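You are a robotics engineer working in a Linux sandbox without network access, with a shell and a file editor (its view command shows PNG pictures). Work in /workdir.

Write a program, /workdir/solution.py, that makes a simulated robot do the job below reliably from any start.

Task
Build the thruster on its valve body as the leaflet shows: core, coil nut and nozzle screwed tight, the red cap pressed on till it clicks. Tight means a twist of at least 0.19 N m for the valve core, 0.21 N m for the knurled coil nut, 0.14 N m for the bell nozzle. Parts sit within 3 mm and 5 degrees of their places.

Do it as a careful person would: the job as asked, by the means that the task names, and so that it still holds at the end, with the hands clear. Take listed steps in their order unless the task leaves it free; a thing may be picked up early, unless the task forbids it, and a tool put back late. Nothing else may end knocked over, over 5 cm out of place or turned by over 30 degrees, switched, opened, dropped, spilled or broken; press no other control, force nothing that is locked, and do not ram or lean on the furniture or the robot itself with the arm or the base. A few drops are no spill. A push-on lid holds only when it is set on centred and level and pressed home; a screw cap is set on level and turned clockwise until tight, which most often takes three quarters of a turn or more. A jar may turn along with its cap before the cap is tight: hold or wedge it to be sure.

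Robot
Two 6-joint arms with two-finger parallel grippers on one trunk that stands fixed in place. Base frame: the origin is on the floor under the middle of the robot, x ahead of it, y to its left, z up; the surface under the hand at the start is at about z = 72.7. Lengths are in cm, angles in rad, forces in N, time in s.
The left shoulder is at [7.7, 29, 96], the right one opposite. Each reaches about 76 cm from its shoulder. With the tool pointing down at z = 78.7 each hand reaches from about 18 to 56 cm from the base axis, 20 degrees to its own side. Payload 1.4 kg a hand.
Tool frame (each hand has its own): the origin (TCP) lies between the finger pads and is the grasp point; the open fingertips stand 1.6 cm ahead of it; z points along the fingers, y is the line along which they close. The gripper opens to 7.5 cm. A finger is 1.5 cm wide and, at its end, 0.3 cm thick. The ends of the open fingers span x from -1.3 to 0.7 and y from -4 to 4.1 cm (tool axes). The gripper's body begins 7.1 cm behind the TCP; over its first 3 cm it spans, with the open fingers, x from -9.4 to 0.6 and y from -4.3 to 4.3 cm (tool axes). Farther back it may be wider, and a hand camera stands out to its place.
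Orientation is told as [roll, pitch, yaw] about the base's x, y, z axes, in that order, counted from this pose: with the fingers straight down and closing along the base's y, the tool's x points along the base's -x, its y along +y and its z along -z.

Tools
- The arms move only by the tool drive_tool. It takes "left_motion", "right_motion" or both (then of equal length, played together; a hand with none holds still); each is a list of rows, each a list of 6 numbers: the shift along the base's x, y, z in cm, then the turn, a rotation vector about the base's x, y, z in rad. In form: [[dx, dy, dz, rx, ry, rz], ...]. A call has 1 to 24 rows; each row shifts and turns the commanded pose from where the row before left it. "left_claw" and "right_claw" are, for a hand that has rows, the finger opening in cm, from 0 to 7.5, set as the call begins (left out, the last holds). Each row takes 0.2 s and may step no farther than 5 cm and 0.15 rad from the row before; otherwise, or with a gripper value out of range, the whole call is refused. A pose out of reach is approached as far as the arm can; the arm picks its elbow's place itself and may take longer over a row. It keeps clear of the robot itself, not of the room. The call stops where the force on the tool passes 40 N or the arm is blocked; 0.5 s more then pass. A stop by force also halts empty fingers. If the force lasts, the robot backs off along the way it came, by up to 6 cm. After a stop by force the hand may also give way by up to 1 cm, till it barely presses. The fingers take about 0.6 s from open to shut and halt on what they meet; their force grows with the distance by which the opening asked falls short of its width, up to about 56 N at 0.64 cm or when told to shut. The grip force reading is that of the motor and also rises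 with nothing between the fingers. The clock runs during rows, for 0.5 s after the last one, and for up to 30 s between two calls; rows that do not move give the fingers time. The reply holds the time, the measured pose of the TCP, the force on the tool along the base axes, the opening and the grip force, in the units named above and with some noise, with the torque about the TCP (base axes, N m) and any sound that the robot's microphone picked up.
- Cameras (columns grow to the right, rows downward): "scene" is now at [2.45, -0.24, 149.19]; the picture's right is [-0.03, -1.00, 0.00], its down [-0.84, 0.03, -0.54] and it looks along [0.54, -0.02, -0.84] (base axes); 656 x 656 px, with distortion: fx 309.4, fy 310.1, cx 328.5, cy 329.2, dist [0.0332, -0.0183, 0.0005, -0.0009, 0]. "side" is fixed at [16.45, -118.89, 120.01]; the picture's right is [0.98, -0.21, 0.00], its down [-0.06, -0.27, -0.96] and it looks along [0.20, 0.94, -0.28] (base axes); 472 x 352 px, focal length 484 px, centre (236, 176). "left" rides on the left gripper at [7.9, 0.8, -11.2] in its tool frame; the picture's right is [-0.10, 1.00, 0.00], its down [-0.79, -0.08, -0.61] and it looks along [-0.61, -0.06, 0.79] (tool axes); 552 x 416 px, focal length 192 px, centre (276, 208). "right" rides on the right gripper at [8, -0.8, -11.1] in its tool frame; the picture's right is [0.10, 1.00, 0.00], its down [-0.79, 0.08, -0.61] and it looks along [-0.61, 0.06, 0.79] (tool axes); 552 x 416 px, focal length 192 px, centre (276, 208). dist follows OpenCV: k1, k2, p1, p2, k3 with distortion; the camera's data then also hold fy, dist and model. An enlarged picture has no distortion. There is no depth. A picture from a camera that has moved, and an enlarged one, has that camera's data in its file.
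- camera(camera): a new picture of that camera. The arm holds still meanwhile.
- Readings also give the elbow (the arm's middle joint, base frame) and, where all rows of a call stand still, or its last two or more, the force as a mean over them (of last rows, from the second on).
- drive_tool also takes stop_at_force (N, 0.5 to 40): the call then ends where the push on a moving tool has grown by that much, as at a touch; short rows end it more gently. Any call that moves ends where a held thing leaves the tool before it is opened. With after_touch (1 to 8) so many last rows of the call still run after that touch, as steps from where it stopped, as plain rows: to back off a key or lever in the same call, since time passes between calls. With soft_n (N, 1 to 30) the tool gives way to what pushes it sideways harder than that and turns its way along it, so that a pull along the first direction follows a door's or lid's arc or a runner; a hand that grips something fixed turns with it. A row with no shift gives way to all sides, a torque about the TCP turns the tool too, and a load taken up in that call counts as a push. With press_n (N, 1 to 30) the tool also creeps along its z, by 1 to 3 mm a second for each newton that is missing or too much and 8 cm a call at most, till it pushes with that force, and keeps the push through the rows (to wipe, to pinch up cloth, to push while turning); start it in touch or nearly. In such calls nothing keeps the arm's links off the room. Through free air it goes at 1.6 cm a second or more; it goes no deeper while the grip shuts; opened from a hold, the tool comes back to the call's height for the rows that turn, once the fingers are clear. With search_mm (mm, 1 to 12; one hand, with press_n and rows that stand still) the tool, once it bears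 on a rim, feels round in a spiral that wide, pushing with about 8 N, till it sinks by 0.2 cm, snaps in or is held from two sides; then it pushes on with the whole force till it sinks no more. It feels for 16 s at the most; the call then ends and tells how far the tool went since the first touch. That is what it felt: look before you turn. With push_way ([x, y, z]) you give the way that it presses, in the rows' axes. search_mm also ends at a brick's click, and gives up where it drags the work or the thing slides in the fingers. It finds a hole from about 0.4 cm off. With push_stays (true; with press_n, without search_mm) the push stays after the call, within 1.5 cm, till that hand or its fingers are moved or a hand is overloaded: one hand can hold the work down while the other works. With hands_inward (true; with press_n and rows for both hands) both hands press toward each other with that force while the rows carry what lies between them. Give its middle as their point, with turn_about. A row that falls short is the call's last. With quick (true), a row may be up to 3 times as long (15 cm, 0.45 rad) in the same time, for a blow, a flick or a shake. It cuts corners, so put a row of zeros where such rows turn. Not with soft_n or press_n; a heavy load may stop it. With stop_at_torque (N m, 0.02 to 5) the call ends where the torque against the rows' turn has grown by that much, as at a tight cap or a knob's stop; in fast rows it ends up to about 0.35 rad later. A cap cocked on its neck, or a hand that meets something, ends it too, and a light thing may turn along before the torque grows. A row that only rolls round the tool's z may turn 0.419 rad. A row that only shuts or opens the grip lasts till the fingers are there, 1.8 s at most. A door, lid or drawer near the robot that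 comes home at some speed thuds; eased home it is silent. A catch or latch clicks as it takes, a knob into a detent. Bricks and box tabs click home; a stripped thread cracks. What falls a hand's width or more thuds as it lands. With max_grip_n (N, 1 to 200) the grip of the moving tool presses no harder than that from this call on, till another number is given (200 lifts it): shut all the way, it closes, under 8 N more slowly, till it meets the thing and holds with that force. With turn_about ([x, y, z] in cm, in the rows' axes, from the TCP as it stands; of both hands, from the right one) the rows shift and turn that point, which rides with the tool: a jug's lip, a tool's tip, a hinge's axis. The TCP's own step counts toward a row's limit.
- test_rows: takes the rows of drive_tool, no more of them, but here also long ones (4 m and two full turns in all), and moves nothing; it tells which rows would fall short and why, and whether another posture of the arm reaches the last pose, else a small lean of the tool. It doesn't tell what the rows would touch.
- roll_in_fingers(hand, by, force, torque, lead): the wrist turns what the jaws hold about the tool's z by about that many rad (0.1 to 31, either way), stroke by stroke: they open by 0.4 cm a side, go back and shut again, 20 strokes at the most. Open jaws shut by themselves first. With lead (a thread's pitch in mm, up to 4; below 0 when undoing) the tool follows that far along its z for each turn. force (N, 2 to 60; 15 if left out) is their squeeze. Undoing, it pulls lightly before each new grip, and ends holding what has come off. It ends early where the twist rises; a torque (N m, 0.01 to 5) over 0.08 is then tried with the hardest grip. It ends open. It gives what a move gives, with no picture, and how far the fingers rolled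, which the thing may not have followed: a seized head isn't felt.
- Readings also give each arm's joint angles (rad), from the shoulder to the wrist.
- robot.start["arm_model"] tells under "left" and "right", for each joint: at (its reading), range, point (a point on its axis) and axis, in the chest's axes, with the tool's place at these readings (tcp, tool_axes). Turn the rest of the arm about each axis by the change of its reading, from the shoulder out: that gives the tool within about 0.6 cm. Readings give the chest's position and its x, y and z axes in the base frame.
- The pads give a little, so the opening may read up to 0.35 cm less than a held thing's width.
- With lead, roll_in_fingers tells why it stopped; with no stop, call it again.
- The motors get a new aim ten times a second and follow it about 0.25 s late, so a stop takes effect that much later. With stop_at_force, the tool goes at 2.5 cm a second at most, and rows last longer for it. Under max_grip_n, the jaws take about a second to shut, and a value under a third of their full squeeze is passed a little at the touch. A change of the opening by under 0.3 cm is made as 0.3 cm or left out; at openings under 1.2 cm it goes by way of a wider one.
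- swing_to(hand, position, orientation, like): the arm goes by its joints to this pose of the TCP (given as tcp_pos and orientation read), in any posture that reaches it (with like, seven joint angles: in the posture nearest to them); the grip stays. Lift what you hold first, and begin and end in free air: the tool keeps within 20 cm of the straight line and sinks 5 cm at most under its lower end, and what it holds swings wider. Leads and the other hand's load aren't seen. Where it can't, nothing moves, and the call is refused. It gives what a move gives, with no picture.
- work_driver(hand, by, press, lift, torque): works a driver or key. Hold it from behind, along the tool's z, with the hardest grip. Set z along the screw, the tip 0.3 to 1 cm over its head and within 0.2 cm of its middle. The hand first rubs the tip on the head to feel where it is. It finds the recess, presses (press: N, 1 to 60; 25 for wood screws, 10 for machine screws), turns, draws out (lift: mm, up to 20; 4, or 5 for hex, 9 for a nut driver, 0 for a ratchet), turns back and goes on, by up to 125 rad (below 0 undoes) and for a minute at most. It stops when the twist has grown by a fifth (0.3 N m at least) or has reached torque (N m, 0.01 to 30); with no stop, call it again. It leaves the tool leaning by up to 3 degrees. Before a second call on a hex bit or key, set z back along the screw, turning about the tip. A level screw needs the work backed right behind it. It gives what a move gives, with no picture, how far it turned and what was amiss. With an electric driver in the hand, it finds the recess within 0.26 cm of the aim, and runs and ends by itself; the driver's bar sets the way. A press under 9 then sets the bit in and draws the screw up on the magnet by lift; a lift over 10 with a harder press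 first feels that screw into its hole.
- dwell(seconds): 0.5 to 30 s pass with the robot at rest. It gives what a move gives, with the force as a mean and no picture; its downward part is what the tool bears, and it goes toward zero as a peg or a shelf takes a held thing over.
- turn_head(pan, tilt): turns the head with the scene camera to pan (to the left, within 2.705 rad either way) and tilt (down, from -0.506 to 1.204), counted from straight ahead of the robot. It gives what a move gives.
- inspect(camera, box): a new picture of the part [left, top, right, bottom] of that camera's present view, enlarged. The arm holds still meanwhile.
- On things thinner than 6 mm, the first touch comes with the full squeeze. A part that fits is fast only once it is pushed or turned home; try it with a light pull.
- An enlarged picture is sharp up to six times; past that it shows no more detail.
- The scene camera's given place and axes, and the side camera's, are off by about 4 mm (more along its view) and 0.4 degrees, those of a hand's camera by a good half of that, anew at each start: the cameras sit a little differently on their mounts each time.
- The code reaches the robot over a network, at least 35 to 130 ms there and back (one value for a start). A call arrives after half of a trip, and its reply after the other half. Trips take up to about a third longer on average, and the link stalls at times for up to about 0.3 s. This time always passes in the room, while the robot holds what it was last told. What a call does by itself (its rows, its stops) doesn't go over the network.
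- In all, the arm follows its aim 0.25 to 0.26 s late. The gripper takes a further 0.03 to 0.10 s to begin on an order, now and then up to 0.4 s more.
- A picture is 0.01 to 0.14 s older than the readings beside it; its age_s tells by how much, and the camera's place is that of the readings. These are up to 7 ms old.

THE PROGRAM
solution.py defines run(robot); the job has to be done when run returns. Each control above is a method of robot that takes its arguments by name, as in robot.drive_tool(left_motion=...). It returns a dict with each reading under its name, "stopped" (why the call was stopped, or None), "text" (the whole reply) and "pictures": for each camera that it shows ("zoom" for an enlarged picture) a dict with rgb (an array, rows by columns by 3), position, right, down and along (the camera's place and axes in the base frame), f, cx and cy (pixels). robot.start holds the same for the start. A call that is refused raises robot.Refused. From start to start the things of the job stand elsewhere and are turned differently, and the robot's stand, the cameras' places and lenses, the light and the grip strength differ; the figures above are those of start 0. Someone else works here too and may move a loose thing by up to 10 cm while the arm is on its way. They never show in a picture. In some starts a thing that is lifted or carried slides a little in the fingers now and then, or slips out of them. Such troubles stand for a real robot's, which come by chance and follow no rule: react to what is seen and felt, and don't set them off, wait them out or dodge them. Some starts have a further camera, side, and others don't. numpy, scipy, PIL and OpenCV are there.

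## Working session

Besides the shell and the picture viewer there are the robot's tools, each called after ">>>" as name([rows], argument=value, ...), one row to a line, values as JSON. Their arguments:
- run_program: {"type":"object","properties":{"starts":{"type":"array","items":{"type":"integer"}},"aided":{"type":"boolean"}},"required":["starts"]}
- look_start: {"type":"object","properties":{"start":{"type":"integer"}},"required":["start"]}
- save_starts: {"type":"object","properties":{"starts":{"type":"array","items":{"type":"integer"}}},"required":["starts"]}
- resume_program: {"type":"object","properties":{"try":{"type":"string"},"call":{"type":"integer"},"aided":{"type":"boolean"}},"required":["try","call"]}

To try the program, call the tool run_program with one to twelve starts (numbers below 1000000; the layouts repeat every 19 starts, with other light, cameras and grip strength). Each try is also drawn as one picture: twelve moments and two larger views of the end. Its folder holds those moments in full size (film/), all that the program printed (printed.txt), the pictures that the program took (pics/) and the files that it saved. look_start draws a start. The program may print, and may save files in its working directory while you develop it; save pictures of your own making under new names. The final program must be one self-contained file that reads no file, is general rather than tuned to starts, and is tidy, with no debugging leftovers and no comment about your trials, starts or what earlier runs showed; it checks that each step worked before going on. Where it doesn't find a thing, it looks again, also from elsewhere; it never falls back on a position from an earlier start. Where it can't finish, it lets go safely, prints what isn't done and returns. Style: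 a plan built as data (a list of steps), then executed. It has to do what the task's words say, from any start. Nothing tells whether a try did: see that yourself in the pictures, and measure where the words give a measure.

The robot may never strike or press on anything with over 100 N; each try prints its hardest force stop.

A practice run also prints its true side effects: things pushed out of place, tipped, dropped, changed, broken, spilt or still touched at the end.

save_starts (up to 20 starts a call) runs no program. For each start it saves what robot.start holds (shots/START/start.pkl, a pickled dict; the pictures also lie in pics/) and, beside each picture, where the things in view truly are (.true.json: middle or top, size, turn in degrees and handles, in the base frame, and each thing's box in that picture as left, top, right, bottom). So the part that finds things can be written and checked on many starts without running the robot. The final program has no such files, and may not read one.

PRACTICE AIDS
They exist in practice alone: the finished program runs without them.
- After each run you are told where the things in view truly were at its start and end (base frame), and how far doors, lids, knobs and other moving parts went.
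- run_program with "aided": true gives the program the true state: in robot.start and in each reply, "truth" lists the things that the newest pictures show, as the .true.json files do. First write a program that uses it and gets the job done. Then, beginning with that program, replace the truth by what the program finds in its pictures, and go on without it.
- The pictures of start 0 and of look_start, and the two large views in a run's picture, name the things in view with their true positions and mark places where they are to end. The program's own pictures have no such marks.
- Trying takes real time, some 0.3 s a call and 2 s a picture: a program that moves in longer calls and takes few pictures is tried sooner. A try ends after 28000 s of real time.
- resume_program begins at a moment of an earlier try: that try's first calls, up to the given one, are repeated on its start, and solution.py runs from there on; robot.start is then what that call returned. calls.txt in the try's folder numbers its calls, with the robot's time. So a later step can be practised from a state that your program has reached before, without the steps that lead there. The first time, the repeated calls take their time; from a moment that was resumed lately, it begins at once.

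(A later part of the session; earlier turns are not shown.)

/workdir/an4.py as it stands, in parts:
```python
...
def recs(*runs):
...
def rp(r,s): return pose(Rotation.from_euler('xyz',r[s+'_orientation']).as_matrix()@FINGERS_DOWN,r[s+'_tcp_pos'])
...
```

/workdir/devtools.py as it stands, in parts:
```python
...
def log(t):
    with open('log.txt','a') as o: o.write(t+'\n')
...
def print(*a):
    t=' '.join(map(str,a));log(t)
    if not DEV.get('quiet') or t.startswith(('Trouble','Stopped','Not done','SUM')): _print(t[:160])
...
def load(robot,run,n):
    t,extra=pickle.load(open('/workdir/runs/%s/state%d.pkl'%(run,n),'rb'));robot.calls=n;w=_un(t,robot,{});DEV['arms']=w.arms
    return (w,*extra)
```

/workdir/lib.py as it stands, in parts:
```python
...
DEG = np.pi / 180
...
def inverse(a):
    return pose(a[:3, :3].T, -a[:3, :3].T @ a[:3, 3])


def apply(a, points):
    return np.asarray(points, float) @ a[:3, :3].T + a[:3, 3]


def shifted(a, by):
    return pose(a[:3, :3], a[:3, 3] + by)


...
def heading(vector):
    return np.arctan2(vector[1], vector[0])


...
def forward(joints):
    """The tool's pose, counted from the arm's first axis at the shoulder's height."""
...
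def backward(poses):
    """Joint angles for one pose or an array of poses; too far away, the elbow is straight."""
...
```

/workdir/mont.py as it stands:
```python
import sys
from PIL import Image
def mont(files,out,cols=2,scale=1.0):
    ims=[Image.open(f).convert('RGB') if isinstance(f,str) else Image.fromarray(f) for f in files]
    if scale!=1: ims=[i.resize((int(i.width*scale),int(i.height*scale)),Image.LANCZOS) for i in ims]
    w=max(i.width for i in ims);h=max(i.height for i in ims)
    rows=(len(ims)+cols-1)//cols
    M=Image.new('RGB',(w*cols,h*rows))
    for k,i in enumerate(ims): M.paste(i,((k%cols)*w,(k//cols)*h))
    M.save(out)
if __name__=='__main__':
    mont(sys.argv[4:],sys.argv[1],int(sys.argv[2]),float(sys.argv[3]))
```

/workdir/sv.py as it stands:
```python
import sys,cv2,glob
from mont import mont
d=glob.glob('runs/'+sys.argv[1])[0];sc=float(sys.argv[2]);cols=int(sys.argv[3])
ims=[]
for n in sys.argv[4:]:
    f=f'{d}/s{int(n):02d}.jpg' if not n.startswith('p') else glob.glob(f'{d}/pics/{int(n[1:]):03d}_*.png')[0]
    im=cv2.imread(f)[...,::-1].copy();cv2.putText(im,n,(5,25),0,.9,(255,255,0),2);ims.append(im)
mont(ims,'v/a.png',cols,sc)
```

```bash
cd /workdir; cat an7.py; grep -n "stroke \|Trouble\|STOP" runs/031_start34/log.txt | tail -32 | cut -c1-150; echo; grep -n "stroke \|Trouble\|STOP" runs/031_start32/log.txt | tail -24 | cut -c1-150
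```

```text
from an4 import *
runs=sys.argv[3:];prev={}
for n,k,r,l in recs(*runs):
    s='left' if 'left_motion' in k else 'right'
    if int(sys.argv[1])<=n<=int(sys.argv[2]):
        print(n,s[0],len(k[s+'_motion']),'t%.1f'%r['time_s'],' '.join('%.2f'%x for x in np.delete(r[s+'_joint angles'],2)),'| gap',r[s+'_finger_gap'],'F',r[s+'_ft_force'],(r['stopped'] or '')[:60])
398:  563@967 stroke 0.05 3.63 76.00 0.08
399:  564@970 stroke 0.05 3.63 114.00 0.07
403:  570@981 stroke 0.01 3.60 38.00 0.08
404:  571@983 stroke 0.01 3.60 76.00 0.09
405:573@986 stroke 0.01 3.63 114.00 0.83 T [57.0, 9.0, 86.9] y-176.0 t0
409:580@998 stroke -0.01 3.51 38.00 0.30 T [57.0, 9.0, 86.9] y-176.0 t0
415:602@1023 stroke -0.00 3.69 38.00 0.43 T [57.0, 9.0, 86.9] y-176.0 t0
419:608@1032 stroke -0.02 3.54 38.00 0.21 T [57.0, 9.0, 86.9] y-176.0 t0
420:   STOP 609 stopped in row 8 (left hand): the held thing left the tool; the commanded pose is now the measured one
421:Trouble: the nozzle is not in the hand
430:621@1050 stroke -0.00 3.69 38.00 0.46 T [57.0, 9.0, 86.9] y-176.0 t0
434:627@1059 stroke -0.02 3.69 38.00 0.49 T [57.0, 9.0, 86.9] y-176.0 t0
440:649@1084 stroke -0.01 3.69 38.00 0.53 T [57.0, 9.0, 86.9] y-176.0 t0
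444:655@1092 stroke -0.01 3.54 38.00 0.24 T [57.0, 9.0, 86.9] y-176.0 t0
445:   STOP 656 stopped in row 8 (left hand): the held thing left the tool; the commanded pose is now the measured one
446:Trouble: the nozzle is not in the hand
455:667@1110 stroke -0.02 3.54 38.00 0.27 T [57.0, 9.0, 86.9] y-176.0 t0
456:   STOP 668 stopped in row 7 (left hand): the held thing left the tool; the commanded pose is now the measured one
457:Trouble: the nozzle is not in the hand
466:680@1128 stroke -0.02 3.54 38.00 0.27 T [57.0, 9.0, 86.9] y-176.0 t0
467:   STOP 681 stopped in row 6 (left hand): the held thing left the tool; the commanded pose is now the measured one
468:Trouble: the nozzle is not in the hand
477:694@1147 stroke -0.01 3.54 38.00 0.27 T [57.0, 9.0, 86.9] y-176.0 t0
478:   STOP 695 stopped in row 8 (left hand): the held thing left the tool; the commanded pose is now the measured one
479:Trouble: the nozzle is not in the hand
494:711@1175 stroke -0.02 3.57 38.00 0.23 T [57.0, 9.0, 86.9] y-176.0 t0
495:   STOP 712 stopped in row 6 (left hand): the held thing left the tool; the commanded pose is now the measured one
496:Trouble: the nozzle is not in the hand
508:726@1198 stroke -0.01 3.69 38.00 0.48 T [57.0, 9.0, 86.9] y-176.0 t0
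518:736@1216 stroke -0.01 3.69 38.00 0.50 T [57.0, 9.0, 86.9] y-176.0 t0
524:758@1241 stroke -0.02 3.69 38.00 0.46 T [57.0, 9.0, 86.9] y-176.0 t0
528:764@1250 stroke -0.01 3.69 38.00 0.29 T [57.0, 9.0, 86.9] y-176.0 t0

498:  724@1198 stroke 0.19 3.66 34.67 0.12
499:  725@1201 stroke 0.19 3.66 69.33 0.09
500:  726@1203 stroke 0.19 3.65 104.00 0.06
504:  731@1213 stroke 0.14 3.61 34.67 0.05
505:  732@1215 stroke 0.14 3.61 69.33 0.09
506:  733@1218 stroke 0.14 3.61 104.00 0.11
510:  738@1228 stroke 0.11 3.69 34.67 0.06
511:  739@1231 stroke 0.11 3.69 69.33 0.10
512:  740@1233 stroke 0.11 3.69 104.00 0.09
516:  745@1243 stroke 0.09 3.61 34.67 0.05
517:  746@1246 stroke 0.09 3.61 69.33 0.09
518:  747@1248 stroke 0.09 3.61 104.00 0.11
522:  752@1258 stroke 0.01 3.63 34.67 0.07
523:754@1261 stroke 0.01 3.60 69.33 0.31 T [52.0, -1.0, 86.9] y-99.0 t0
527:760@1270 stroke 0.02 3.54 34.67 0.20 T [52.0, -1.0, 86.9] y-108.0 t0
528:   STOP 761 stopped in row 7 (left hand): the held thing left the tool; the commanded pose is now the measured one
529:Trouble: the nozzle is not in the hand
541:  773@1290 stroke 0.00 3.51 34.67 0.18
542:   STOP 774 stopped in row 6 (left hand): the held thing left the tool; the commanded pose is now the measured one
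543:Trouble: the nozzle is not in the hand
555:789@1313 stroke 0.01 3.69 34.67 0.78 T [52.0, -1.0, 86.9] y-108.0 t0
562:797@1326 stroke 0.01 3.60 34.67 0.73 T [52.0, -1.0, 86.9] y-108.0 t0
568:819@1349 stroke 0.01 3.69 34.67 0.79 T [52.0, -1.0, 86.9] y-108.0 t0
572:825@1357 stroke -0.01 3.70 34.67 0.76 T [52.0, -1.0, 86.9] y-108.0 t0
```

```bash
cd /workdir; cat an4.py; cat dv.py; ls runs/031_start34/state*; sed -n 450,530p runs/031_start34/log.txt | grep -v "mounted\|stack " | cut -c1-120
```

```text
from dv import *
np.set_printoptions(suppress=True,precision=0,linewidth=220,floatmode='fixed')
def recs(*runs):
    out={}
    for run in runs:
        f=open(f'runs/{run}/drives.pkl','rb');first=True
        while True:
            try:
                r=pickle.load(f)
                if first: out={k:v for k,v in out.items() if k<r[0]};first=False
                out[r[0]]=r
            except EOFError: break
    return [out[k] for k in sorted(out)]
def rp(r,s): return pose(Rotation.from_euler('xyz',r[s+'_orientation']).as_matrix()@FINGERS_DOWN,r[s+'_tcp_pos'])
def trace(runs,start):
    cmd={s:rp(start,s) for s in('left','right')};base={'left':np.array([6,30,96.]),'right':np.array([6,-30,96.])}
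    q={s:backward(shifted(cmd[s],-base[s])) for s in cmd}
    for n,k,r,loads in recs(*runs):
        s='left' if 'left_motion' in k else 'right';aims=[backward(shifted(cmd[s],-base[s]))]
        for row in k[s+'_motion']:
            cmd[s]=pose(rot(row[3:])@cmd[s][:3,:3],cmd[s][:3,3]+row[:3]);aims.append(backward(shifted(cmd[s],-base[s])))
        q2=backward(shifted(rp(r,s),-base[s]))
        if r['stopped']: cmd[s]=rp(r,s)
        yield dict(n=n,s=s,aims=np.array(aims),q0=q[s],q=q2,k=k,r=r,load=dict(loads).get(s,0))
        q[s]=q2
def startof(run):
    return pickle.load(open('shots/%s/start.pkl'%run,'rb'))
if __name__=='__main__':
    import os;print(os.listdir('shots'))
    for d in trace(['018_start5','019_start5'],startof('5')):
        if int(sys.argv[1])<=d['n']<=int(sys.argv[2]):
            f=lambda v:' '.join('%4.0f'%x for x in v*1e3)
            print(d['n'],d['s'][0],'%2d'%(len(d['aims'])-1),'daim',f(d['aims'][-1]-d['aims'][0]),'| dq',f(d['q']-d['q0']),'| lag',f(d['aims'][-1]-d['q']),'S' if d['r']['stopped'] else '')
from lib import *
import pickle, time, sys
from mont import mont
def draw(pic,items,s=1,crop=None):
    im=cv2.resize(pic.rgb,None,fx=s,fy=s,interpolation=cv2.INTER_CUBIC).copy()
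    allp=[]
    for k,(shape,where,*cov) in enumerate(items):
        _,px,_=pic.outline(shape,where,*cov);allp.append(px)
        col=[(255,0,255),(0,255,0),(255,128,0),(0,255,255)][k%4]
        for u,v in px*s: cv2.circle(im,(int((u-.5)*16),int((v-.5)*16)),14,col,-1,cv2.LINE_AA,4)
    if crop is not None:
        p=np.vstack(allp);lo=np.maximum((p.min(0)-crop)*s,0).astype(int);hi=((p.max(0)+crop)*s).astype(int)
        im=im[lo[1]:hi[1],lo[0]:hi[0]]
    return im
import json,glob
from PIL import Image
def getpic(run,n):
    d=glob.glob('runs/'+run)[0];r=pickle.load(open(f'{d}/s{n:02d}.pkl','rb'))
    j=dict(rgb=cv2.imdecode(r['png'],1),f=r['f'],cx=r['c'][0],cy=r['c'][1],right=X,down=Y,along=Z,position=[0,0,0])
    return Picture(j,r['pose']),r
def hider(r):
    side,tool,gap=min(r['tools'],key=lambda t:np.linalg.norm(t[1][:3,3]-r['pose'][:3,3]))
    class A: pass
    a=A();a.tool=tool;a.gap=gap
    return lambda p: Arm.hides(a,p),tool
def bright(pic,g=.55):
    pic.rgb=(255*(pic.rgb/255.)**g).astype(np.uint8);return pic
runs/031_start34/state207.pkl
runs/031_start34/state218.pkl
runs/031_start34/state246.pkl
runs/031_start34/state257.pkl
runs/031_start34/state280.pkl
runs/031_start34/state297.pkl
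runs/031_start34/state34.pkl
runs/031_start34/state45.pkl
runs/031_start34/state467.pkl
runs/031_start34/state478.pkl
runs/031_start34/state63.pkl
runs/031_start34/state768.pkl
runs/031_start34/state779.pkl
runs/031_start34/state91.pkl
  661@1101 at part [0.04 0.02 0.01]
661@1101 strokes left 7.52 50.00 40.00 120.00
  664@1106 back [0.14 -0.11 -0.15]
667@1110 stroke -0.02 3.54 38.00 0.27 T [57.0, 9.0, 86.9] y-176.0 t0
   STOP 668 stopped in row 7 (left hand): the held thing left the tool; the commanded pose is now the measured one
Trouble: the nozzle is not in the hand
  673@1118 down [-0.08 -0.16 -0.04]
  674@1119 at part [-0.04 0.06 -0.01]
674@1119 strokes left 7.53 50.00 40.00 120.00
  677@1124 back [0.14 -0.15 -0.10]
680@1128 stroke -0.02 3.54 38.00 0.27 T [57.0, 9.0, 86.9] y-176.0 t0
   STOP 681 stopped in row 6 (left hand): the held thing left the tool; the commanded pose is now the measured one
Trouble: the nozzle is not in the hand
  686@1136 down [-0.13 -0.04 -0.18]
  688@1138 at part [-0.02 -0.00 0.09]
688@1138 strokes left 7.55 50.00 40.00 120.00
  691@1143 back [0.14 -0.24 -0.01]
694@1147 stroke -0.01 3.54 38.00 0.27 T [57.0, 9.0, 86.9] y-176.0 t0
   STOP 695 stopped in row 8 (left hand): the held thing left the tool; the commanded pose is now the measured one
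Trouble: the nozzle is not in the hand
  700@1156 down [-0.11 -0.14 -0.05]
  701@1157 at part [0.02 -0.02 0.06]
701@1157 strokes left 7.54 50.00 40.00 120.00
  704@1161 back [0.23 -0.22 -0.28]
  706@1166 back [-0.01 -0.04 0.27]
  708@1171 back [-0.10 -0.05 -0.19]
711@1175 stroke -0.02 3.57 38.00 0.23 T [57.0, 9.0, 86.9] y-176.0 t0
   STOP 712 stopped in row 6 (left hand): the held thing left the tool; the commanded pose is now the measured one
Trouble: the nozzle is not in the hand
  717@1183 down [-0.14 -0.23 -0.08]
  718@1184 at part [0.01 -0.04 0.08]
718@1184 strokes left 7.54 50.00 40.00 120.00
  721@1189 back [0.25 -0.18 -0.20]
  723@1194 back [0.04 0.02 0.08]
726@1198 stroke -0.01 3.69 38.00 0.48 T [57.0, 9.0, 86.9] y-176.0 t0
  729@1202 back [-0.05 0.05 -0.22]
  731@1207 back [0.00 0.11 0.25]
  733@1212 back [0.14 -0.06 0.05]
736@1216 stroke -0.01 3.69 38.00 0.50 T [57.0, 9.0, 86.9] y-176.0 t0
752@1231 REVERSE [-0.06 -0.29 -0.30 -0.31 -0.25 -0.27 -0.22 -0.21 -0.22 -0.20 -0.18 -0.12 -0.14 -0.10 -0.11] T [57.0, 9.
752@1231 strokes left 7.50 50.00 40.00 120.00
  755@1237 back [-0.06 0.19 -0.18]
758@1241 stroke -0.02 3.69 38.00 0.46 T [57.0, 9.0, 86.9] y-176.0 t0
  761@1245 back [0.15 0.01 0.10]
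764@1250 stroke -0.01 3.69 38.00 0.29 T [57.0, 9.0, 86.9] y-176.0 t0
```

```bash
cd /workdir; export OMP_NUM_THREADS=1 OPENBLAS_NUM_THREADS=1; cat > an11.py <<'E'
# position of the stack's axis in the tool frame for drives a..b
from an4 import *
import re
run=sys.argv[1];a,b=int(sys.argv[2]),int(sys.argv[3]);H=float(sys.argv[4])
np.set_printoptions(precision=2)
sts=sorted(int(re.findall(r'state(\d+)',f)[0]) for f in glob.glob(f'runs/{run}/state*.pkl'))
t,_=pickle.load(open(f'runs/{run}/state{max(s for s in sts if s<=a)}.pkl','rb'))
err={}
def walk(t):
    if t[0]=='obj':
        if t[1]=='Arm': err[t[3]['side'][1]]=t[3]['errors'][1]
        for v in t[3].values(): walk(v)
    elif t[0]=='list': [walk(v) for v in t[1]]
walk(t)
stacks={}
for l in open(f'runs/{run}/log.txt'):
    m=re.match(r'\s*(\d+)@\d+ mounted.*<(\d+)>',l)
    if m and a-30<=int(m[1])<=b: stacks[int(m[1])]=pickle.load(open(f'runs/{run}/s{int(m[2]):02d}.pkl','rb'))['ctx']['stack']
for n,k,r,l in recs(run):
    if a<=n<=b:
        s='left' if 'left_motion' in k else 'right';base=np.array([6,30 if s=='left' else -30,96.])
        q=backward(shifted(rp(r,s),-base))+err[s][:6];T=shifted(forward(q),base+err[s][6:9])
        S=stacks[max(c for c in stacks if c<=n)]
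        p=apply(inverse(T)@S,H*Z)
        print(n,s[0],'%2d'%len(k[s+'_motion']),'claw',k[s+'_claw'],'gap',r[s+'_finger_gap'],'grip',r[s+'_grasp_force'],'axis in tool',p,'az %.0f'%(heading(T[:3,1])/DEG-90),'F',r[s+'_ft_force'],'T',r[s+'_torque'])
E
python an11.py 031_start34 568 696 16.45 | grep "claw 0.0"
```

```text
569 l  1 claw 0.0 gap 3.6 grip 50.6 axis in tool [-0.32  0.15  0.69] az 37 F [2.5, -2.4, 0.7] T [0.05, -0.03, 0.07]
570 l 10 claw 0.0 gap 3.6 grip 50.5 axis in tool [-0.31  0.15  0.57] az -1 F [3.7, -2.3, -0.4] T [-0.03, -0.2, 0.08]
571 l  9 claw 0.0 gap 3.6 grip 51.1 axis in tool [-0.37  0.10  0.36] az -39 F [-1.8, 0.5, 0.0] T [-0.08, -0.13, 0.09]
572 l  9 claw 0.0 gap 3.63 grip 50.6 axis in tool [-0.44 -0.10  0.34] az -76 F [-4.6, -2.1, -0.3] T [0.22, -0.17, 0.83]
578 l  1 claw 0.0 gap 3.69 grip 51.3 axis in tool [-0.58  0.16  0.85] az 37 F [2.3, -2.5, -1.0] T [0.03, -0.03, 0.05]
579 l 10 claw 0.0 gap 3.51 grip 42.4 axis in tool [-1.20  0.20  1.29] az -1 F [-1.1, -2.4, 2.9] T [0.06, 0.04, 0.3]
581 l  2 claw 0.0 gap 3.51 grip 41.7 axis in tool [-1.42  0.48  1.31] az -1 F [-5.2, 2.8, 2.3] T [-0.19, -0.1, -0.3]
582 l  2 claw 0.0 gap 3.51 grip 42.1 axis in tool [-1.42  0.43  1.31] az 1 F [-6.4, 2.6, 2.8] T [-0.18, -0.05, -0.28]
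583 l  2 claw 0.0 gap 3.51 grip 42.3 axis in tool [-1.41  0.44  1.31] az 3 F [-5.4, 2.6, 2.7] T [-0.17, -0.04, -0.29]
584 l  2 claw 0.0 gap 3.45 grip 49.6 axis in tool [-1.42  0.34  1.34] az 6 F [-5.2, 2.2, 2.0] T [-0.09, 0.03, 0.06]
585 l  2 claw 0.0 gap 3.42 grip 47.4 axis in tool [-1.45  0.31  1.37] az 8 F [-7.3, 2.9, 3.0] T [-0.12, -0.1, -0.06]
586 l  2 claw 0.0 gap 3.39 grip 45.9 axis in tool [-1.50  0.28  1.43] az 10 F [-8.0, 2.7, 3.0] T [-0.15, -0.11, -0.11]
587 l  2 claw 0.0 gap 3.36 grip 45.5 axis in tool [-1.51  0.27  1.46] az 11 F [-7.6, 2.5, 2.7] T [-0.16, -0.08, -0.15]
588 l  2 claw 0.0 gap 3.36 grip 44.5 axis in tool [-1.53  0.25  1.50] az 13 F [-7.7, 3.0, 3.7] T [-0.12, -0.07, -0.25]
589 l  2 claw 0.0 gap 3.36 grip 44.0 axis in tool [-1.56  0.25  1.53] az 15 F [-6.0, 2.2, 3.2] T [-0.15, -0.03, -0.25]
590 l  2 claw 0.0 gap 3.36 grip 43.7 axis in tool [-1.56  0.21  1.56] az 17 F [-6.6, 1.4, 2.6] T [-0.1, -0.04, -0.22]
591 l  2 claw 0.0 gap 3.36 grip 43.4 axis in tool [-1.57  0.23  1.55] az 19 F [-6.5, 2.6, 2.7] T [-0.12, -0.04, -0.26]
592 l  2 claw 0.0 gap 3.36 grip 43.8 axis in tool [-1.59  0.20  1.55] az 21 F [-7.6, 3.2, 2.3] T [-0.22, -0.07, -0.19]
593 l  2 claw 0.0 gap 3.36 grip 43.7 axis in tool [-1.58  0.24  1.59] az 23 F [-6.9, 2.6, 1.4] T [-0.22, -0.04, -0.11]
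594 l  2 claw 0.0 gap 3.36 grip 43.4 axis in tool [-1.57  0.21  1.59] az 25 F [-6.1, 2.1, 1.9] T [-0.21, -0.12, -0.18]
595 l  2 claw 0.0 gap 3.33 grip 43.4 axis in tool [-1.57  0.20  1.60] az 27 F [-5.9, 2.7, 2.4] T [-0.17, -0.08, -0.13]
600 l  1 claw 0.0 gap 3.6 grip 51.2 axis in tool [-0.36 -0.06  0.68] az 36 F [2.5, -2.8, 0.4] T [0.13, 0.0, 0.14]
601 l 10 claw 0.0 gap 3.69 grip 50.6 axis in tool [-0.27 -0.02  0.45] az 1 F [4.2, -2.9, 0.8] T [0.08, 0.02, 0.43]
606 l  1 claw 0.0 gap 3.69 grip 50.8 axis in tool [-0.53  0.10  0.86] az 37 F [0.3, -0.8, -1.3] T [-0.04, -0.02, 0.09]
607 l 10 claw 0.0 gap 3.54 grip 42.9 axis in tool [-1.14  0.08  1.29] az -1 F [-1.3, -2.5, 3.3] T [-0.01, 0.03, 0.21]
609 l  9 claw 0.0 gap 0.0 grip 39.5 axis in tool [-3.16  0.26  1.16] az -37 F [-2.8, 1.5, 1.7] T [0.0, -0.11, -0.03]
610 l  5 claw 0.0 gap 0.0 grip 39.4 axis in tool [0.31 0.39 4.75] az -37 F [0.4, -0.1, -1.6] T [-0.04, -0.06, -0.03]
619 l  1 claw 0.0 gap 3.69 grip 51.3 axis in tool [-0.51  0.11  0.79] az 37 F [2.8, -2.8, 0.0] T [0.05, 0.03, 0.05]
620 l 10 claw 0.0 gap 3.69 grip 50.2 axis in tool [-0.35  0.18  0.50] az 0 F [4.8, -2.9, -1.3] T [0.13, 0.17, 0.46]
625 l  1 claw 0.0 gap 3.69 grip 51.4 axis in tool [-0.62  0.06  0.55] az 37 F [4.5, -2.7, 0.2] T [0.06, -0.04, 0.12]
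626 l 10 claw 0.0 gap 3.69 grip 51.0 axis in tool [-0.59  0.10  0.26] az 1 F [4.2, -4.4, -0.3] T [0.1, 0.08, 0.49]
628 l  2 claw 0.0 gap 3.69 grip 50.5 axis in tool [-0.80  0.39  0.29] az 1 F [0.0, 2.0, -0.3] T [-0.2, -0.17, -0.25]
629 l  2 claw 0.0 gap 3.69 grip 50.4 axis in tool [-0.81  0.39  0.30] az 2 F [-0.7, 1.9, 0.2] T [-0.18, -0.13, -0.29]
630 l  2 claw 0.0 gap 3.69 grip 50.8 axis in tool [-0.82  0.39  0.32] az 4 F [-0.2, 2.6, -0.2] T [-0.19, -0.06, -0.31]
631 l  2 claw 0.0 gap 3.69 grip 50.4 axis in tool [-0.83  0.37  0.33] az 6 F [0.4, 1.6, -0.3] T [-0.16, 0.04, -0.29]
632 l  2 claw 0.0 gap 3.69 grip 50.2 axis in tool [-0.84  0.36  0.35] az 8 F [-1.0, 1.7, 0.2] T [-0.09, 0.09, -0.27]
633 l  2 claw 0.0 gap 3.69 grip 50.7 axis in tool [-0.86  0.35  0.36] az 10 F [0.1, 2.5, -0.4] T [-0.08, 0.11, -0.25]
634 l  2 claw 0.0 gap 3.69 grip 51.3 axis in tool [-0.85  0.36  0.37] az 12 F [-0.3, 2.2, 0.2] T [-0.06, 0.03, -0.26]
635 l  2 claw 0.0 gap 3.69 grip 49.9 axis in tool [-0.85  0.34  0.38] az 14 F [-0.8, 1.5, -0.2] T [-0.11, 0.03, -0.23]
636 l  2 claw 0.0 gap 3.69 grip 50.9 axis in tool [-0.86  0.33  0.39] az 17 F [-1.4, 1.3, 0.4] T [-0.04, -0.07, -0.19]
637 l  2 claw 0.0 gap 3.69 grip 50.2 axis in tool [-0.88  0.31  0.40] az 19 F [-1.5, 2.5, -0.2] T [-0.08, -0.13, -0.17]
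638 l  2 claw 0.0 gap 3.69 grip 50.7 axis in tool [-0.89  0.31  0.41] az 21 F [-1.5, 2.1, 0.3] T [-0.08, -0.14, -0.14]
639 l  2 claw 0.0 gap 3.69 grip 51.1 axis in tool [-0.89  0.29  0.43] az 23 F [-1.0, 2.0, -0.2] T [-0.05, -0.12, -0.12]
640 l  2 claw 0.0 gap 3.69 grip 50.5 axis in tool [-0.89  0.27  0.44] az 25 F [-1.3, 2.5, -0.1] T [-0.03, -0.13, -0.16]
641 l  2 claw 0.0 gap 3.69 grip 50.6 axis in tool [-0.91  0.27  0.47] az 27 F [-0.9, 2.4, 0.0] T [-0.1, 0.07, -0.12]
642 l  2 claw 0.0 gap 3.69 grip 50.9 axis in tool [-0.89  0.26  0.46] az 29 F [-1.9, 2.8, 0.6] T [-0.1, -0.07, -0.04]
647 l  1 claw 0.0 gap 3.69 grip 51.4 axis in tool [-0.60  0.07  0.65] az 37 F [1.5, -1.3, 0.0] T [0.06, 0.02, 0.09]
648 l 10 claw 0.0 gap 3.69 grip 50.7 axis in tool [-0.48  0.12  0.37] az 1 F [4.7, -4.0, -0.4] T [0.15, 0.05, 0.53]
653 l  1 claw 0.0 gap 3.69 grip 51.6 axis in tool [-0.54  0.07  0.75] az 37 F [3.2, -2.2, 1.2] T [0.12, 0.02, 0.22]
654 l 10 claw 0.0 gap 3.54 grip 42.5 axis in tool [-1.24  0.10  1.24] az -1 F [-2.5, -1.8, 3.0] T [-0.03, -0.02, 0.24]
656 l 10 claw 0.0 gap 0.0 grip 39.3 axis in tool [-3.35  0.65  0.99] az -35 F [-3.1, 1.3, 3.0] T [-0.03, -0.11, -0.05]
657 l  5 claw 0.0 gap 0.0 grip 38.9 axis in tool [0.33 0.79 4.72] az -35 F [-1.4, 0.1, -1.6] T [-0.02, -0.04, -0.03]
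665 l  1 claw 0.0 gap 3.69 grip 50.8 axis in tool [-0.74  0.08  0.61] az 37 F [3.6, -4.1, 0.1] T [0.15, 0.12, 0.23]
666 l 10 claw 0.0 gap 3.54 grip 42.6 axis in tool [-1.37  0.09  1.09] az -1 F [-0.4, -2.0, 1.2] T [0.17, -0.03, 0.27]
668 l 10 claw 0.0 gap 0.0 grip 39.6 axis in tool [-3.13  0.50  1.30] az -33 F [-2.5, 2.0, 2.9] T [-0.01, -0.1, -0.05]
669 l  5 claw 0.0 gap 0.0 grip 39.1 axis in tool [0.18 0.45 4.79] az -32 F [-0.6, 0.6, -2.0] T [-0.02, -0.04, 0.0]
678 l  1 claw 0.0 gap 3.69 grip 50.9 axis in tool [-0.73  0.12  0.70] az 37 F [3.3, -3.0, -0.3] T [0.14, 0.07, 0.07]
679 l 10 claw 0.0 gap 3.54 grip 43.3 axis in tool [-1.33  0.10  1.16] az -1 F [-1.0, -0.8, 3.1] T [0.01, -0.06, 0.27]
681 l 10 claw 0.0 gap 0.0 grip 35.2 axis in tool [-3.18  0.25  1.32] az -27 F [-1.5, 1.6, 0.9] T [-0.05, -0.07, -0.01]
682 l  5 claw 0.0 gap 0.0 grip 35.2 axis in tool [-0.01  0.28  4.83] az -27 F [0.3, -0.6, -1.6] T [-0.02, -0.02, -0.03]
692 l  1 claw 0.0 gap 3.69 grip 50.7 axis in tool [-0.65  0.13  0.75] az 37 F [2.9, -2.8, 0.0] T [-0.08, -0.21, 0.11]
693 l 10 claw 0.0 gap 3.54 grip 42.8 axis in tool [-1.24  0.12  1.21] az -0 F [-1.9, -0.9, 1.9] T [-0.02, -0.02, 0.27]
695 l 10 claw 0.0 gap 0.0 grip 39.8 axis in tool [-3.14  0.63  1.12] az -34 F [-2.6, 1.8, 4.0] T [-0.06, -0.08, -0.05]
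696 l  5 claw 0.0 gap 0.0 grip 39.6 axis in tool [0.66 0.29 4.87] az -32 F [0.1, 0.3, -1.5] T [-0.02, -0.04, -0.04]
```

```bash
cd /workdir; grep -v "^  [0-9]" runs/031_start32/log.txt | cut -c1-150 | sed -n 14,140p
```

```text
26@40 calib right 0.69 [0.25 0.73 -0.06 1.58 2.19 1.97] <12>
28@43 fingers right 0.88 [-0.00 -0.00 0.00] <13>
29@43 calib right 0.56 [0.14 0.10 0.04 0.01 0.31 0.06] <14>
31@47 fingers right 0.80 [-0.00 -0.00 0.01] <15>
32@47 calib right 0.62 [0.09 -0.02 -0.08 0.18 0.26 0.59] <16>
34@51 fingers right 0.77 [0.01 0.00 0.02] <17>
35@51 calib right 0.57 [-0.05 -0.03 0.01 -0.08 0.14 -0.40] <18>
STATE 36
38@56 survey [0.79 0.73 0.85 0.82 0.74 0.54 0.59]
38@56 grasp filter right 0.36 
40@63 hover 0.80 [0.15 -0.03 -0.07] <19>
46@70 hold 1.88 [0.71 0.70 0.70] [0.29 0.01 1.05] 0.48 <20>
STATE 46
46@70 offer 30.00 0.14
48@73 hold 1.88 [0.71 0.72 0.72] [0.30 0.00 1.03] 0.19 <21>
49@73 stack 0.65 [0.34 -0.24 0.07 -0.01 -0.47 -0.35] <22>
54@78 settled [-0.01 0.01 4.73]
57@83 wriggle 0.20 4.50 [0.05 0.02 4.35] T [52.5, -1.4, 78.6] y134.0 t1
60@88 wriggle 0.35 4.48 [0.21 0.05 4.34] T [52.7, -1.4, 78.6] y134.0 t1
63@94 wriggle 0.50 4.36 [0.24 -0.13 4.46] T [52.6, -1.7, 78.6] y134.0 t1
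66@96 hold 1.88 [0.69 0.69 0.69] [0.30 -0.00 1.03] 0.15 <23>
67@96 stack 0.64 [-0.06 0.50 0.05 0.19 -0.18 0.40] <24>
73@102 settled [-0.13 -0.04 4.76]
77@109 wriggle 0.20 4.40 [-0.33 -0.10 3.60] T [52.0, -1.1, 77.7] y138.0 t3
79@110 hold 1.88 [0.54 0.55 0.54] [0.31 -0.00 1.01] 0.04 <25>
80@110 stack 0.48 [-0.30 -0.08 -0.06 -0.44 -0.18 -0.02] <26>
81@110 seated [-0.01 -0.01 -0.01] T [52.0, -1.0, 77.4] y138.0 t2
84@113 mounted 0.68 [-0.05 -0.04 -0.03] <28>
85@113 DONE filter T [52.0, -1.0, 77.4] y138.0 t0
STATE 85
88@118 survey [0.79 0.73 0.85 0.73 0.52 0.59]
88@118 grasp valve core right 8.25 via
90@125 hover 0.47 [0.26 -0.05 0.11] <29>
Trouble: the valve core is not in the hand
99@137 survey [0.78 0.72 0.86 0.72 0.51 0.59]
99@137 grasp valve core right 8.48 via
101@144 hover 0.44 [0.03 -0.12 0.15] <30>
108@152 hold 4.15 [0.31 0.47 0.45] [0.26 -0.01 1.52] 3.63 <31>
116@165 survey [0.79 0.73 0.86 0.72 0.53 0.59]
116@165 grasp valve core right 7.99 via
118@170 hover 0.44 [-0.31 -0.26 -0.19] <32>
124@177 hold 4.12 [0.54 0.52 0.54] [0.23 -0.01 1.16] 0.43 <33>
132@186 survey [0.79 0.73 0.86 0.72 0.49 0.60]
132@186 grasp valve core right 7.96 via
134@192 hover 0.41 [-0.38 -0.20 -0.11] <34>
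139@198 hold 4.12 [0.53 0.53 0.54] [0.27 0.00 1.29] 0.11 <35>
147@208 survey [0.79 0.73 0.86 0.73 0.45 0.59]
147@208 grasp valve core right 7.96 via
149@215 hover 0.45 [-0.32 -0.19 -0.08] <36>
156@222 hold 4.11 [0.54 0.44 0.56] [0.18 -0.00 1.30] 0.34 <37>
Trouble: there is no good hold on the valve core
168@244 survey [0.80 0.74 0.86 0.73 0.50 0.59]
168@244 grasp valve core right 7.95 via
170@252 hover 0.46 [-0.29 -0.16 -0.17] <38>
176@258 hold 4.10 [0.52 0.53 0.54] [0.22 0.02 1.32] 0.35 <39>
185@273 survey [0.80 0.73 0.87 0.73 0.50 0.59]
185@273 grasp valve core right 1.48 
187@280 hover 0.54 [-0.44 -0.16 -0.06] <40>
194@288 hold 4.09 [0.54 0.56 0.56] [0.07 0.02 1.45] 0.51 <41>
STATE 194
194@288 offer 100.00 5.25
197@295 hold 4.09 [0.52 0.40 0.52] [0.07 -0.00 1.45] 0.02 <42>
198@295 stack 0.47 [-0.01 -0.05 0.24 0.40 0.07 0.08] <43>
204@301 settled [0.10 -0.22 6.55]
211@310 wriggle 0.20 4.39 [-0.23 0.13 3.81] T [52.0, -1.1, 81.2] y-156.0 t2
213@311 hold 4.07 [0.48 0.32 0.51] [0.13 0.00 1.63] 0.59 <44>
214@311 stack 0.53 [-0.03 0.13 -0.03 0.02 -0.34 0.36] <45>
215@311 seated [0.18 0.03 -0.16] T [52.0, -1.0, 81.1] y-156.0 t0
216@316 strokes right 6.89 45.00 100.00 130.00
300@492 stroke 0.01 4.11 31.00 1.06 T [52.0, -1.0, 80.7] y-156.0 t0
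312@514 stroke 0.00 4.07 31.00 1.01 T [52.0, -1.0, 80.7] y-156.0 t0
328@528 REVERSE [0.13 -0.41 -0.40 -0.25 -0.43 -0.36 -0.34 -0.32 -0.29 -0.23 -0.19 -0.19 -0.08 -0.16 -0.09] T [52.0, -1.0, 80.7] y-130.0 t0
328@528 strokes right 6.89 45.00 100.00 130.00
336@542 stroke 0.02 4.10 31.00 1.01 T [52.0, -1.0, 80.7] y-156.0 t0
346@560 stroke -0.03 4.07 31.00 0.96 T [52.0, -1.0, 80.7] y-156.0 t0
349@564 mounted 0.57 [0.00 -0.01 -0.06] <101>
350@564 DONE valve core T [52.0, -1.0, 80.7] y-156.0 t0
STATE 350
354@570 survey [0.80 0.74 0.87 0.72 0.59]
354@570 grasp coil left 0.58 
357@577 hover 0.80 [0.35 0.34 -0.24] <102>
   STOP 363 stopped in row 4 (left hand): the held thing left the tool; the commanded pose is now the measured one
Trouble: the coil is not in the hand
369@596 survey [0.80 0.73 0.87 0.74 0.58]
369@596 grasp coil left 0.61 
372@602 hover 0.81 [0.30 0.46 -0.16] <103>
377@608 hold 3.88 [0.70 0.76 0.76] [-0.07 0.00 1.30] 0.30 <104>
STATE 377
377@608 offer 330.00 0.16
379@611 hold 3.84 [0.28 0.77 0.77] [0.20 0.01 1.60] 0.59 <105>
380@611 stack 0.67 [0.20 0.00 0.17 -0.20 -0.43 -0.07] <106>
386@618 settled [-0.08 -0.01 12.58]
397@627 hold 3.84 [0.66 0.66 0.66] [0.22 0.01 1.56] 0.07 <107>
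398@627 stack 0.64 [-0.06 0.02 -0.07 -0.01 -0.18 0.03] <108>
399@627 seated [-0.09 0.00 0.02] T [52.0, -1.0, 80.9] y167.0 t1
402@631 mounted 0.78 [-0.01 -0.02 -0.04] <110>
403@631 DONE coil T [52.0, -1.0, 80.8] y167.0 t0
STATE 403
406@637 survey [0.80 0.87 0.73 0.58]
406@637 grasp shield right 4.18 
408@642 hover 0.76 [-0.22 0.23 0.49] <111>
415@650 hold 4.65 [0.67 0.68 0.68] [0.10 0.01 1.31] 0.09 <112>
STATE 415
415@650 offer 30.00 0.16
416@653 off after travel [-0.80 0.65 -0.21 -0.00 0.01 0.02]
418@654 hold 4.61 [0.67 0.70 0.70] [0.09 0.00 1.36] 0.71 <113>
419@654 stack 0.62 [0.19 0.00 0.02 0.33 -0.55 0.08] <114>
423@659 settled [0.01 0.01 13.01]
433@667 hold 4.61 [0.60 0.60 0.60] [0.12 0.01 1.32] 0.21 <115>
434@667 stack 0.57 [-0.03 -0.01 -0.02 -0.04 -0.14 -0.04] <116>
435@667 seated [0.07 0.04 -0.06] T [51.9, -1.0, 81.6] y-141.0 t2
438@670 mounted 0.65 [-0.04 0.01 -0.07] <118>
439@670 DONE shield T [52.0, -1.0, 81.6] y-141.0 t0
STATE 439
442@675 survey [0.80 0.73 0.58]
442@675 grasp coil nut right 1.75 
444@679 hover 0.70 [-0.23 -0.18 0.15] <119>
449@684 hold 2.85 [0.56 0.66 0.66] [-0.01 0.01 1.43] 0.97 <120>
STATE 449
449@684 offer 60.00 0.29
451@690 hold 2.85 [0.68 0.69 0.69] [0.00 0.01 1.43] 0.11 <121>
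452@690 stack 0.58 [0.45 -0.09 0.07 0.45 -0.60 -0.15] <122>
458@696 settled [-0.05 0.04 12.94]
462@702 wriggle 0.20 12.39 [0.28 0.11 12.41] T [52.5, -1.4, 85.9] y167.0 t1
465@707 wriggle 0.35 12.40 [0.20 0.04 12.41] T [52.4, -1.4, 85.9] y167.0 t0
468@713 wriggle 0.50 12.43 [0.08 -0.07 12.36] T [52.4, -1.5, 85.9] y167.0 t1
471@715 hold 2.85 [0.69 0.69 0.69] [0.01 0.00 1.41] 0.23 <123>
```

```bash
cd /workdir; export OMP_NUM_THREADS=1 OPENBLAS_NUM_THREADS=1; python sv.py 031_start32 0.8 3 21 22 23 24 121 122; grep -v "^  [0-9]" runs/031_start32/log.txt | cut -c1-150 | sed -n 141,160p; sed -n 1,14p runs/031_start32/log.txt | cut -c1-140
```

```text
472@715 stack 0.55 [-0.21 0.30 0.00 0.09 -0.16 0.20] <124>
476@720 settled [0.02 -0.02 13.11]
481@723 hold 2.85 [0.55 0.61 0.61] [-0.03 0.01 1.49] 0.93 <125>
482@723 stack 0.55 [-0.13 -0.11 -0.11 -0.13 0.25 0.00] <126>
483@723 seated [0.19 0.03 -0.03] T [52.0, -1.0, 84.3] y171.0 t0
484@728 strokes right 7.10 45.00 90.00 120.00
609@1017 stroke 0.01 2.86 38.00 0.43 T [52.0, -1.0, 83.2] y146.0 t0
615@1026 stroke -0.01 2.88 38.00 0.57 T [52.0, -1.0, 83.2] y140.0 t0
631@1040 REVERSE [-0.15 -0.40 -0.39 -0.36 -0.39 -0.43 -0.38 -0.33 -0.33 -0.33 -0.27 -0.26 -0.20 -0.18 -0.17] T [52.0, -1.0, 83.2] y165.0 t0
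631@1040 strokes right 7.13 45.00 90.00 120.00
637@1048 stroke -0.01 2.88 38.00 0.55 T [52.0, -1.0, 83.2] y141.0 t0
643@1056 stroke -0.02 2.88 38.00 0.56 T [52.0, -1.0, 83.2] y141.0 t0
646@1058 mounted 0.50 [-0.04 -0.05 0.00] <192>
647@1058 DONE coil nut T [52.0, -1.0, 83.2] y141.0 t0
STATE 647
650@1064 survey [0.81 0.58]
650@1064 grasp nozzle right 7.33 via
652@1069 hover 0.70 [-0.07 0.06 -0.07] <193>
659@1076 hold 3.63 [0.77 0.46 0.79] [0.09 0.02 1.39] 0.37 <194>
668@1090 survey [0.81 0.64]
2@3 fingers left 0.88 [-0.40 -0.29 0.06] <01>
4@7 fingers right 0.94 [-0.10 -0.16 0.00] <02>
6@7 fixtures 0.76 0.85 [51.04 -1.47]
10@15 fingers left 0.89 [0.01 0.00 -0.00] <03>
11@15 calib left 0.84 [0.49 2.55 -0.83 2.11 4.68 4.05] <04>
12@19 off after travel [-0.21 0.38 -1.02 0.01 0.02 -0.00]
14@20 fingers left 0.88 [-0.00 0.00 -0.01] <05>
15@20 calib left 0.70 [-0.15 -0.37 -0.15 0.21 0.57 -0.35] <06>
17@24 fingers left 0.84 [-0.01 -0.00 0.00] <07>
18@24 calib left 0.70 [-0.05 -0.01 -0.10 -0.11 0.20 -0.48] <08>
20@28 fingers left 0.83 [-0.01 -0.00 -0.00] <09>
21@28 calib left 0.68 [-0.16 -0.01 -0.27 0.29 0.50 0.39] <10>
25@40 fingers right 0.91 [-0.00 0.00 0.01] <11>
26@40 calib right 0.69 [0.25 0.73 -0.06 1.58 2.19 1.97] <12>
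```

View /workdir/v/a.png

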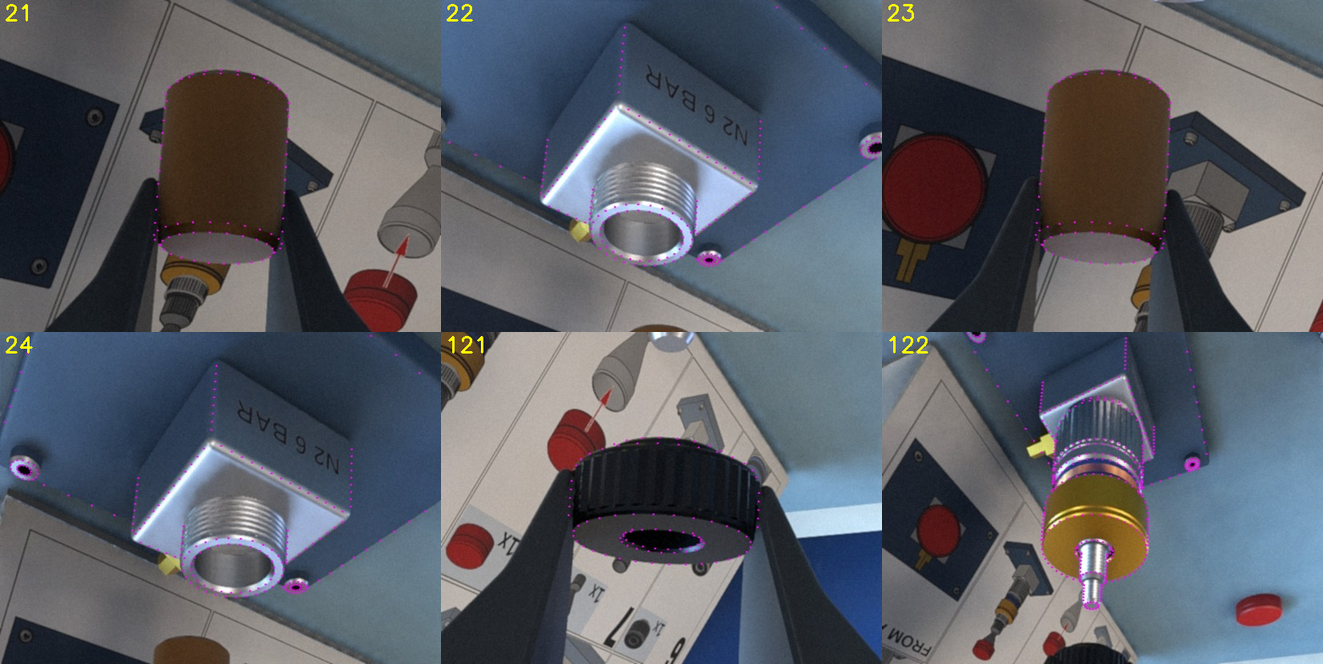

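```bash
cd /workdir; export OMP_NUM_THREADS=1 OPENBLAS_NUM_THREADS=1; ls runs/031_start32/pics | head -40 | tail -15; sed -n 45,58p runs/031_start32/calls.txt | cut -c1-200; f=$(ls runs/031_start32/pics/*.json | sed -n 22p); echo $f; cat $f
```

```text
016_zoom.png
017_zoom.json
017_zoom.png
020_zoom.json
020_zoom.png
021_zoom.json
021_zoom.png
024_zoom.json
024_zoom.png
025_zoom.json
025_zoom.png
031_zoom.json
031_zoom.png
032_zoom.json
032_zoom.png
45 70.0 s drive_tool
46 70.0 s inspect
47 72.6 s drive_tool
48 72.6 s inspect
49 72.8 s inspect
50 73.8 s drive_tool
51 74.8 s drive_tool
52 75.7 s drive_tool
53 76.7 s drive_tool
54 77.6 s drive_tool
55 78.6 s drive_tool
56 83.1 s drive_tool
57 83.2 s inspect
58 83.9 s drive_tool
runs/031_start32/pics/035_zoom.json
{"position": [46.4, -19.11, 87.27], "right": [-0.9585, 0.2838, -0.0281], "down": [0.073, 0.3396, 0.9377], "along": [0.2756, 0.8967, -0.3462], "f": 536.6, "cx": 271.8, "cy": 326.7, "age_s": 0.043}
```

```bash
cd /workdir; export OMP_NUM_THREADS=1 OPENBLAS_NUM_THREADS=1; cat > an12.py <<'E'
from an4 import *
import re
np.set_printoptions(precision=2)
for run in sys.argv[1:]:
    R={n:r for n,k,r,l in recs(run)}
    calls=[l.split() for l in open(f'runs/{run}/calls.txt') if l[0].isdigit()]
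    ins=[int(c[0]) for c in calls if c[3]=='inspect']
    js=sorted(glob.glob(f'runs/{run}/pics/*_zoom.json'))
    print(run,len(ins),len(js))
    mount={};out=[]
    for n,f in zip(ins,js):
        j=json.load(open(f));p=np.array(j['position'])
        if p[2]>140: continue
        r=R[max(m for m in R if m<n)]
        s=min(('left','right'),key=lambda s:abs(np.linalg.norm(p-r[s+'_tcp_pos'])-13.7))
        loc=apply(inverse(rp(r,s)),p);mount.setdefault(s,loc)
        out.append((n,s[0],np.linalg.norm(loc-mount[s]),rp(r,s)[:3,:3]@(loc-mount[s])))
    d=np.array([o[2] for o in out]);print(np.percentile(d,[50,75,90,99]))
    for o in out:
        if o[2]>0.1: print(o)
E
python an12.py 031_start32 | head -40
```

```text
031_start32 240 240
[0.10 0.12 0.14 0.19]
(10, 'l', np.float64(0.11616964831452495), array([-0.04, -0.11, -0.00]))
(11, 'l', np.float64(0.11340475142782104), array([-0.03, -0.11,  0.01]))
(14, 'l', np.float64(0.16401089407774247), array([-0.07, -0.15,  0.01]))
(15, 'l', np.float64(0.1682952290256168), array([-0.08, -0.15,  0.00]))
(20, 'l', np.float64(0.1129376471716363), array([ 0.03, -0.10,  0.03]))
(21, 'l', np.float64(0.15267247316665014), array([ 0.10, -0.11,  0.02]))
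(28, 'r', np.float64(0.12479465801828717), array([-0.12, -0.03, -0.03]))
(29, 'r', np.float64(0.13060563381780696), array([-0.12, -0.05, -0.03]))
(46, 'r', np.float64(0.11351332132450298), array([-0.11, -0.01, -0.00]))
(67, 'r', np.float64(0.102072250717958), array([-0.10, -0.03, -0.01]))
(85, 'r', np.float64(0.10735823553236082), array([-0.11, -0.02, -0.01]))
(170, 'r', np.float64(0.18701584924868175), array([-0.14, -0.12, -0.02]))
(176, 'r', np.float64(0.13870955402147495), array([-0.10, -0.09,  0.03]))
(198, 'r', np.float64(0.15055121314826095), array([-0.08, -0.04, -0.12]))
(211, 'r', np.float64(0.11944538288419816), array([-0.08, -0.07, -0.05]))
(225, 'r', np.float64(0.12207713176622771), array([-0.12, -0.01,  0.00]))
(231, 'r', np.float64(0.13209367638258998), array([-0.11, -0.07,  0.02]))
(237, 'r', np.float64(0.15427120860365137), array([-0.15, -0.02,  0.00]))
(239, 'r', np.float64(0.11420277384386814), array([-0.10, -0.05,  0.00]))
(241, 'r', np.float64(0.10097096036175106), array([-0.08, -0.06, -0.02]))
(256, 'r', np.float64(0.13270762832398736), array([-0.13, -0.04, -0.01]))
(258, 'r', np.float64(0.1303506755587523), array([-0.13, -0.04,  0.00]))
(276, 'r', np.float64(0.13375657830507048), array([-0.11, -0.08, -0.02]))
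(278, 'r', np.float64(0.13383389764246215), array([-0.13, -0.05, -0.01]))
(282, 'r', np.float64(0.10661643249166186), array([-0.10, -0.04, -0.00]))
(293, 'r', np.float64(0.13159438220267483), array([-0.12, -0.04, -0.03]))
(295, 'r', np.float64(0.13425946374263184), array([-0.11, -0.08, -0.01]))
(303, 'r', np.float64(0.14228440378095814), array([-0.12, -0.07, -0.04]))
(305, 'r', np.float64(0.121375803608686), array([-0.11, -0.04, -0.01]))
(309, 'r', np.float64(0.10356715235713829), array([-0.08, -0.07, -0.01]))
(328, 'r', np.float64(0.10144394130543788), array([-0.09, -0.05,  0.01]))
(333, 'r', np.float64(0.13472474040280863), array([-0.12, -0.06, -0.02]))
(339, 'r', np.float64(0.11789651300360215), array([-0.12, -0.01,  0.01]))
(341, 'r', np.float64(0.14678399020209157), array([-0.13, -0.06,  0.00]))
(343, 'r', np.float64(0.1066645540661181), array([-0.10, -0.04,  0.01]))
(346, 'r', np.float64(0.11649693970277375), array([-0.11, -0.04, -0.01]))
(349, 'r', np.float64(0.12321837424556822), array([-0.11, -0.03, -0.05]))
(350, 'r', np.float64(0.1400376138711288), array([-0.13, -0.04, -0.04]))
```

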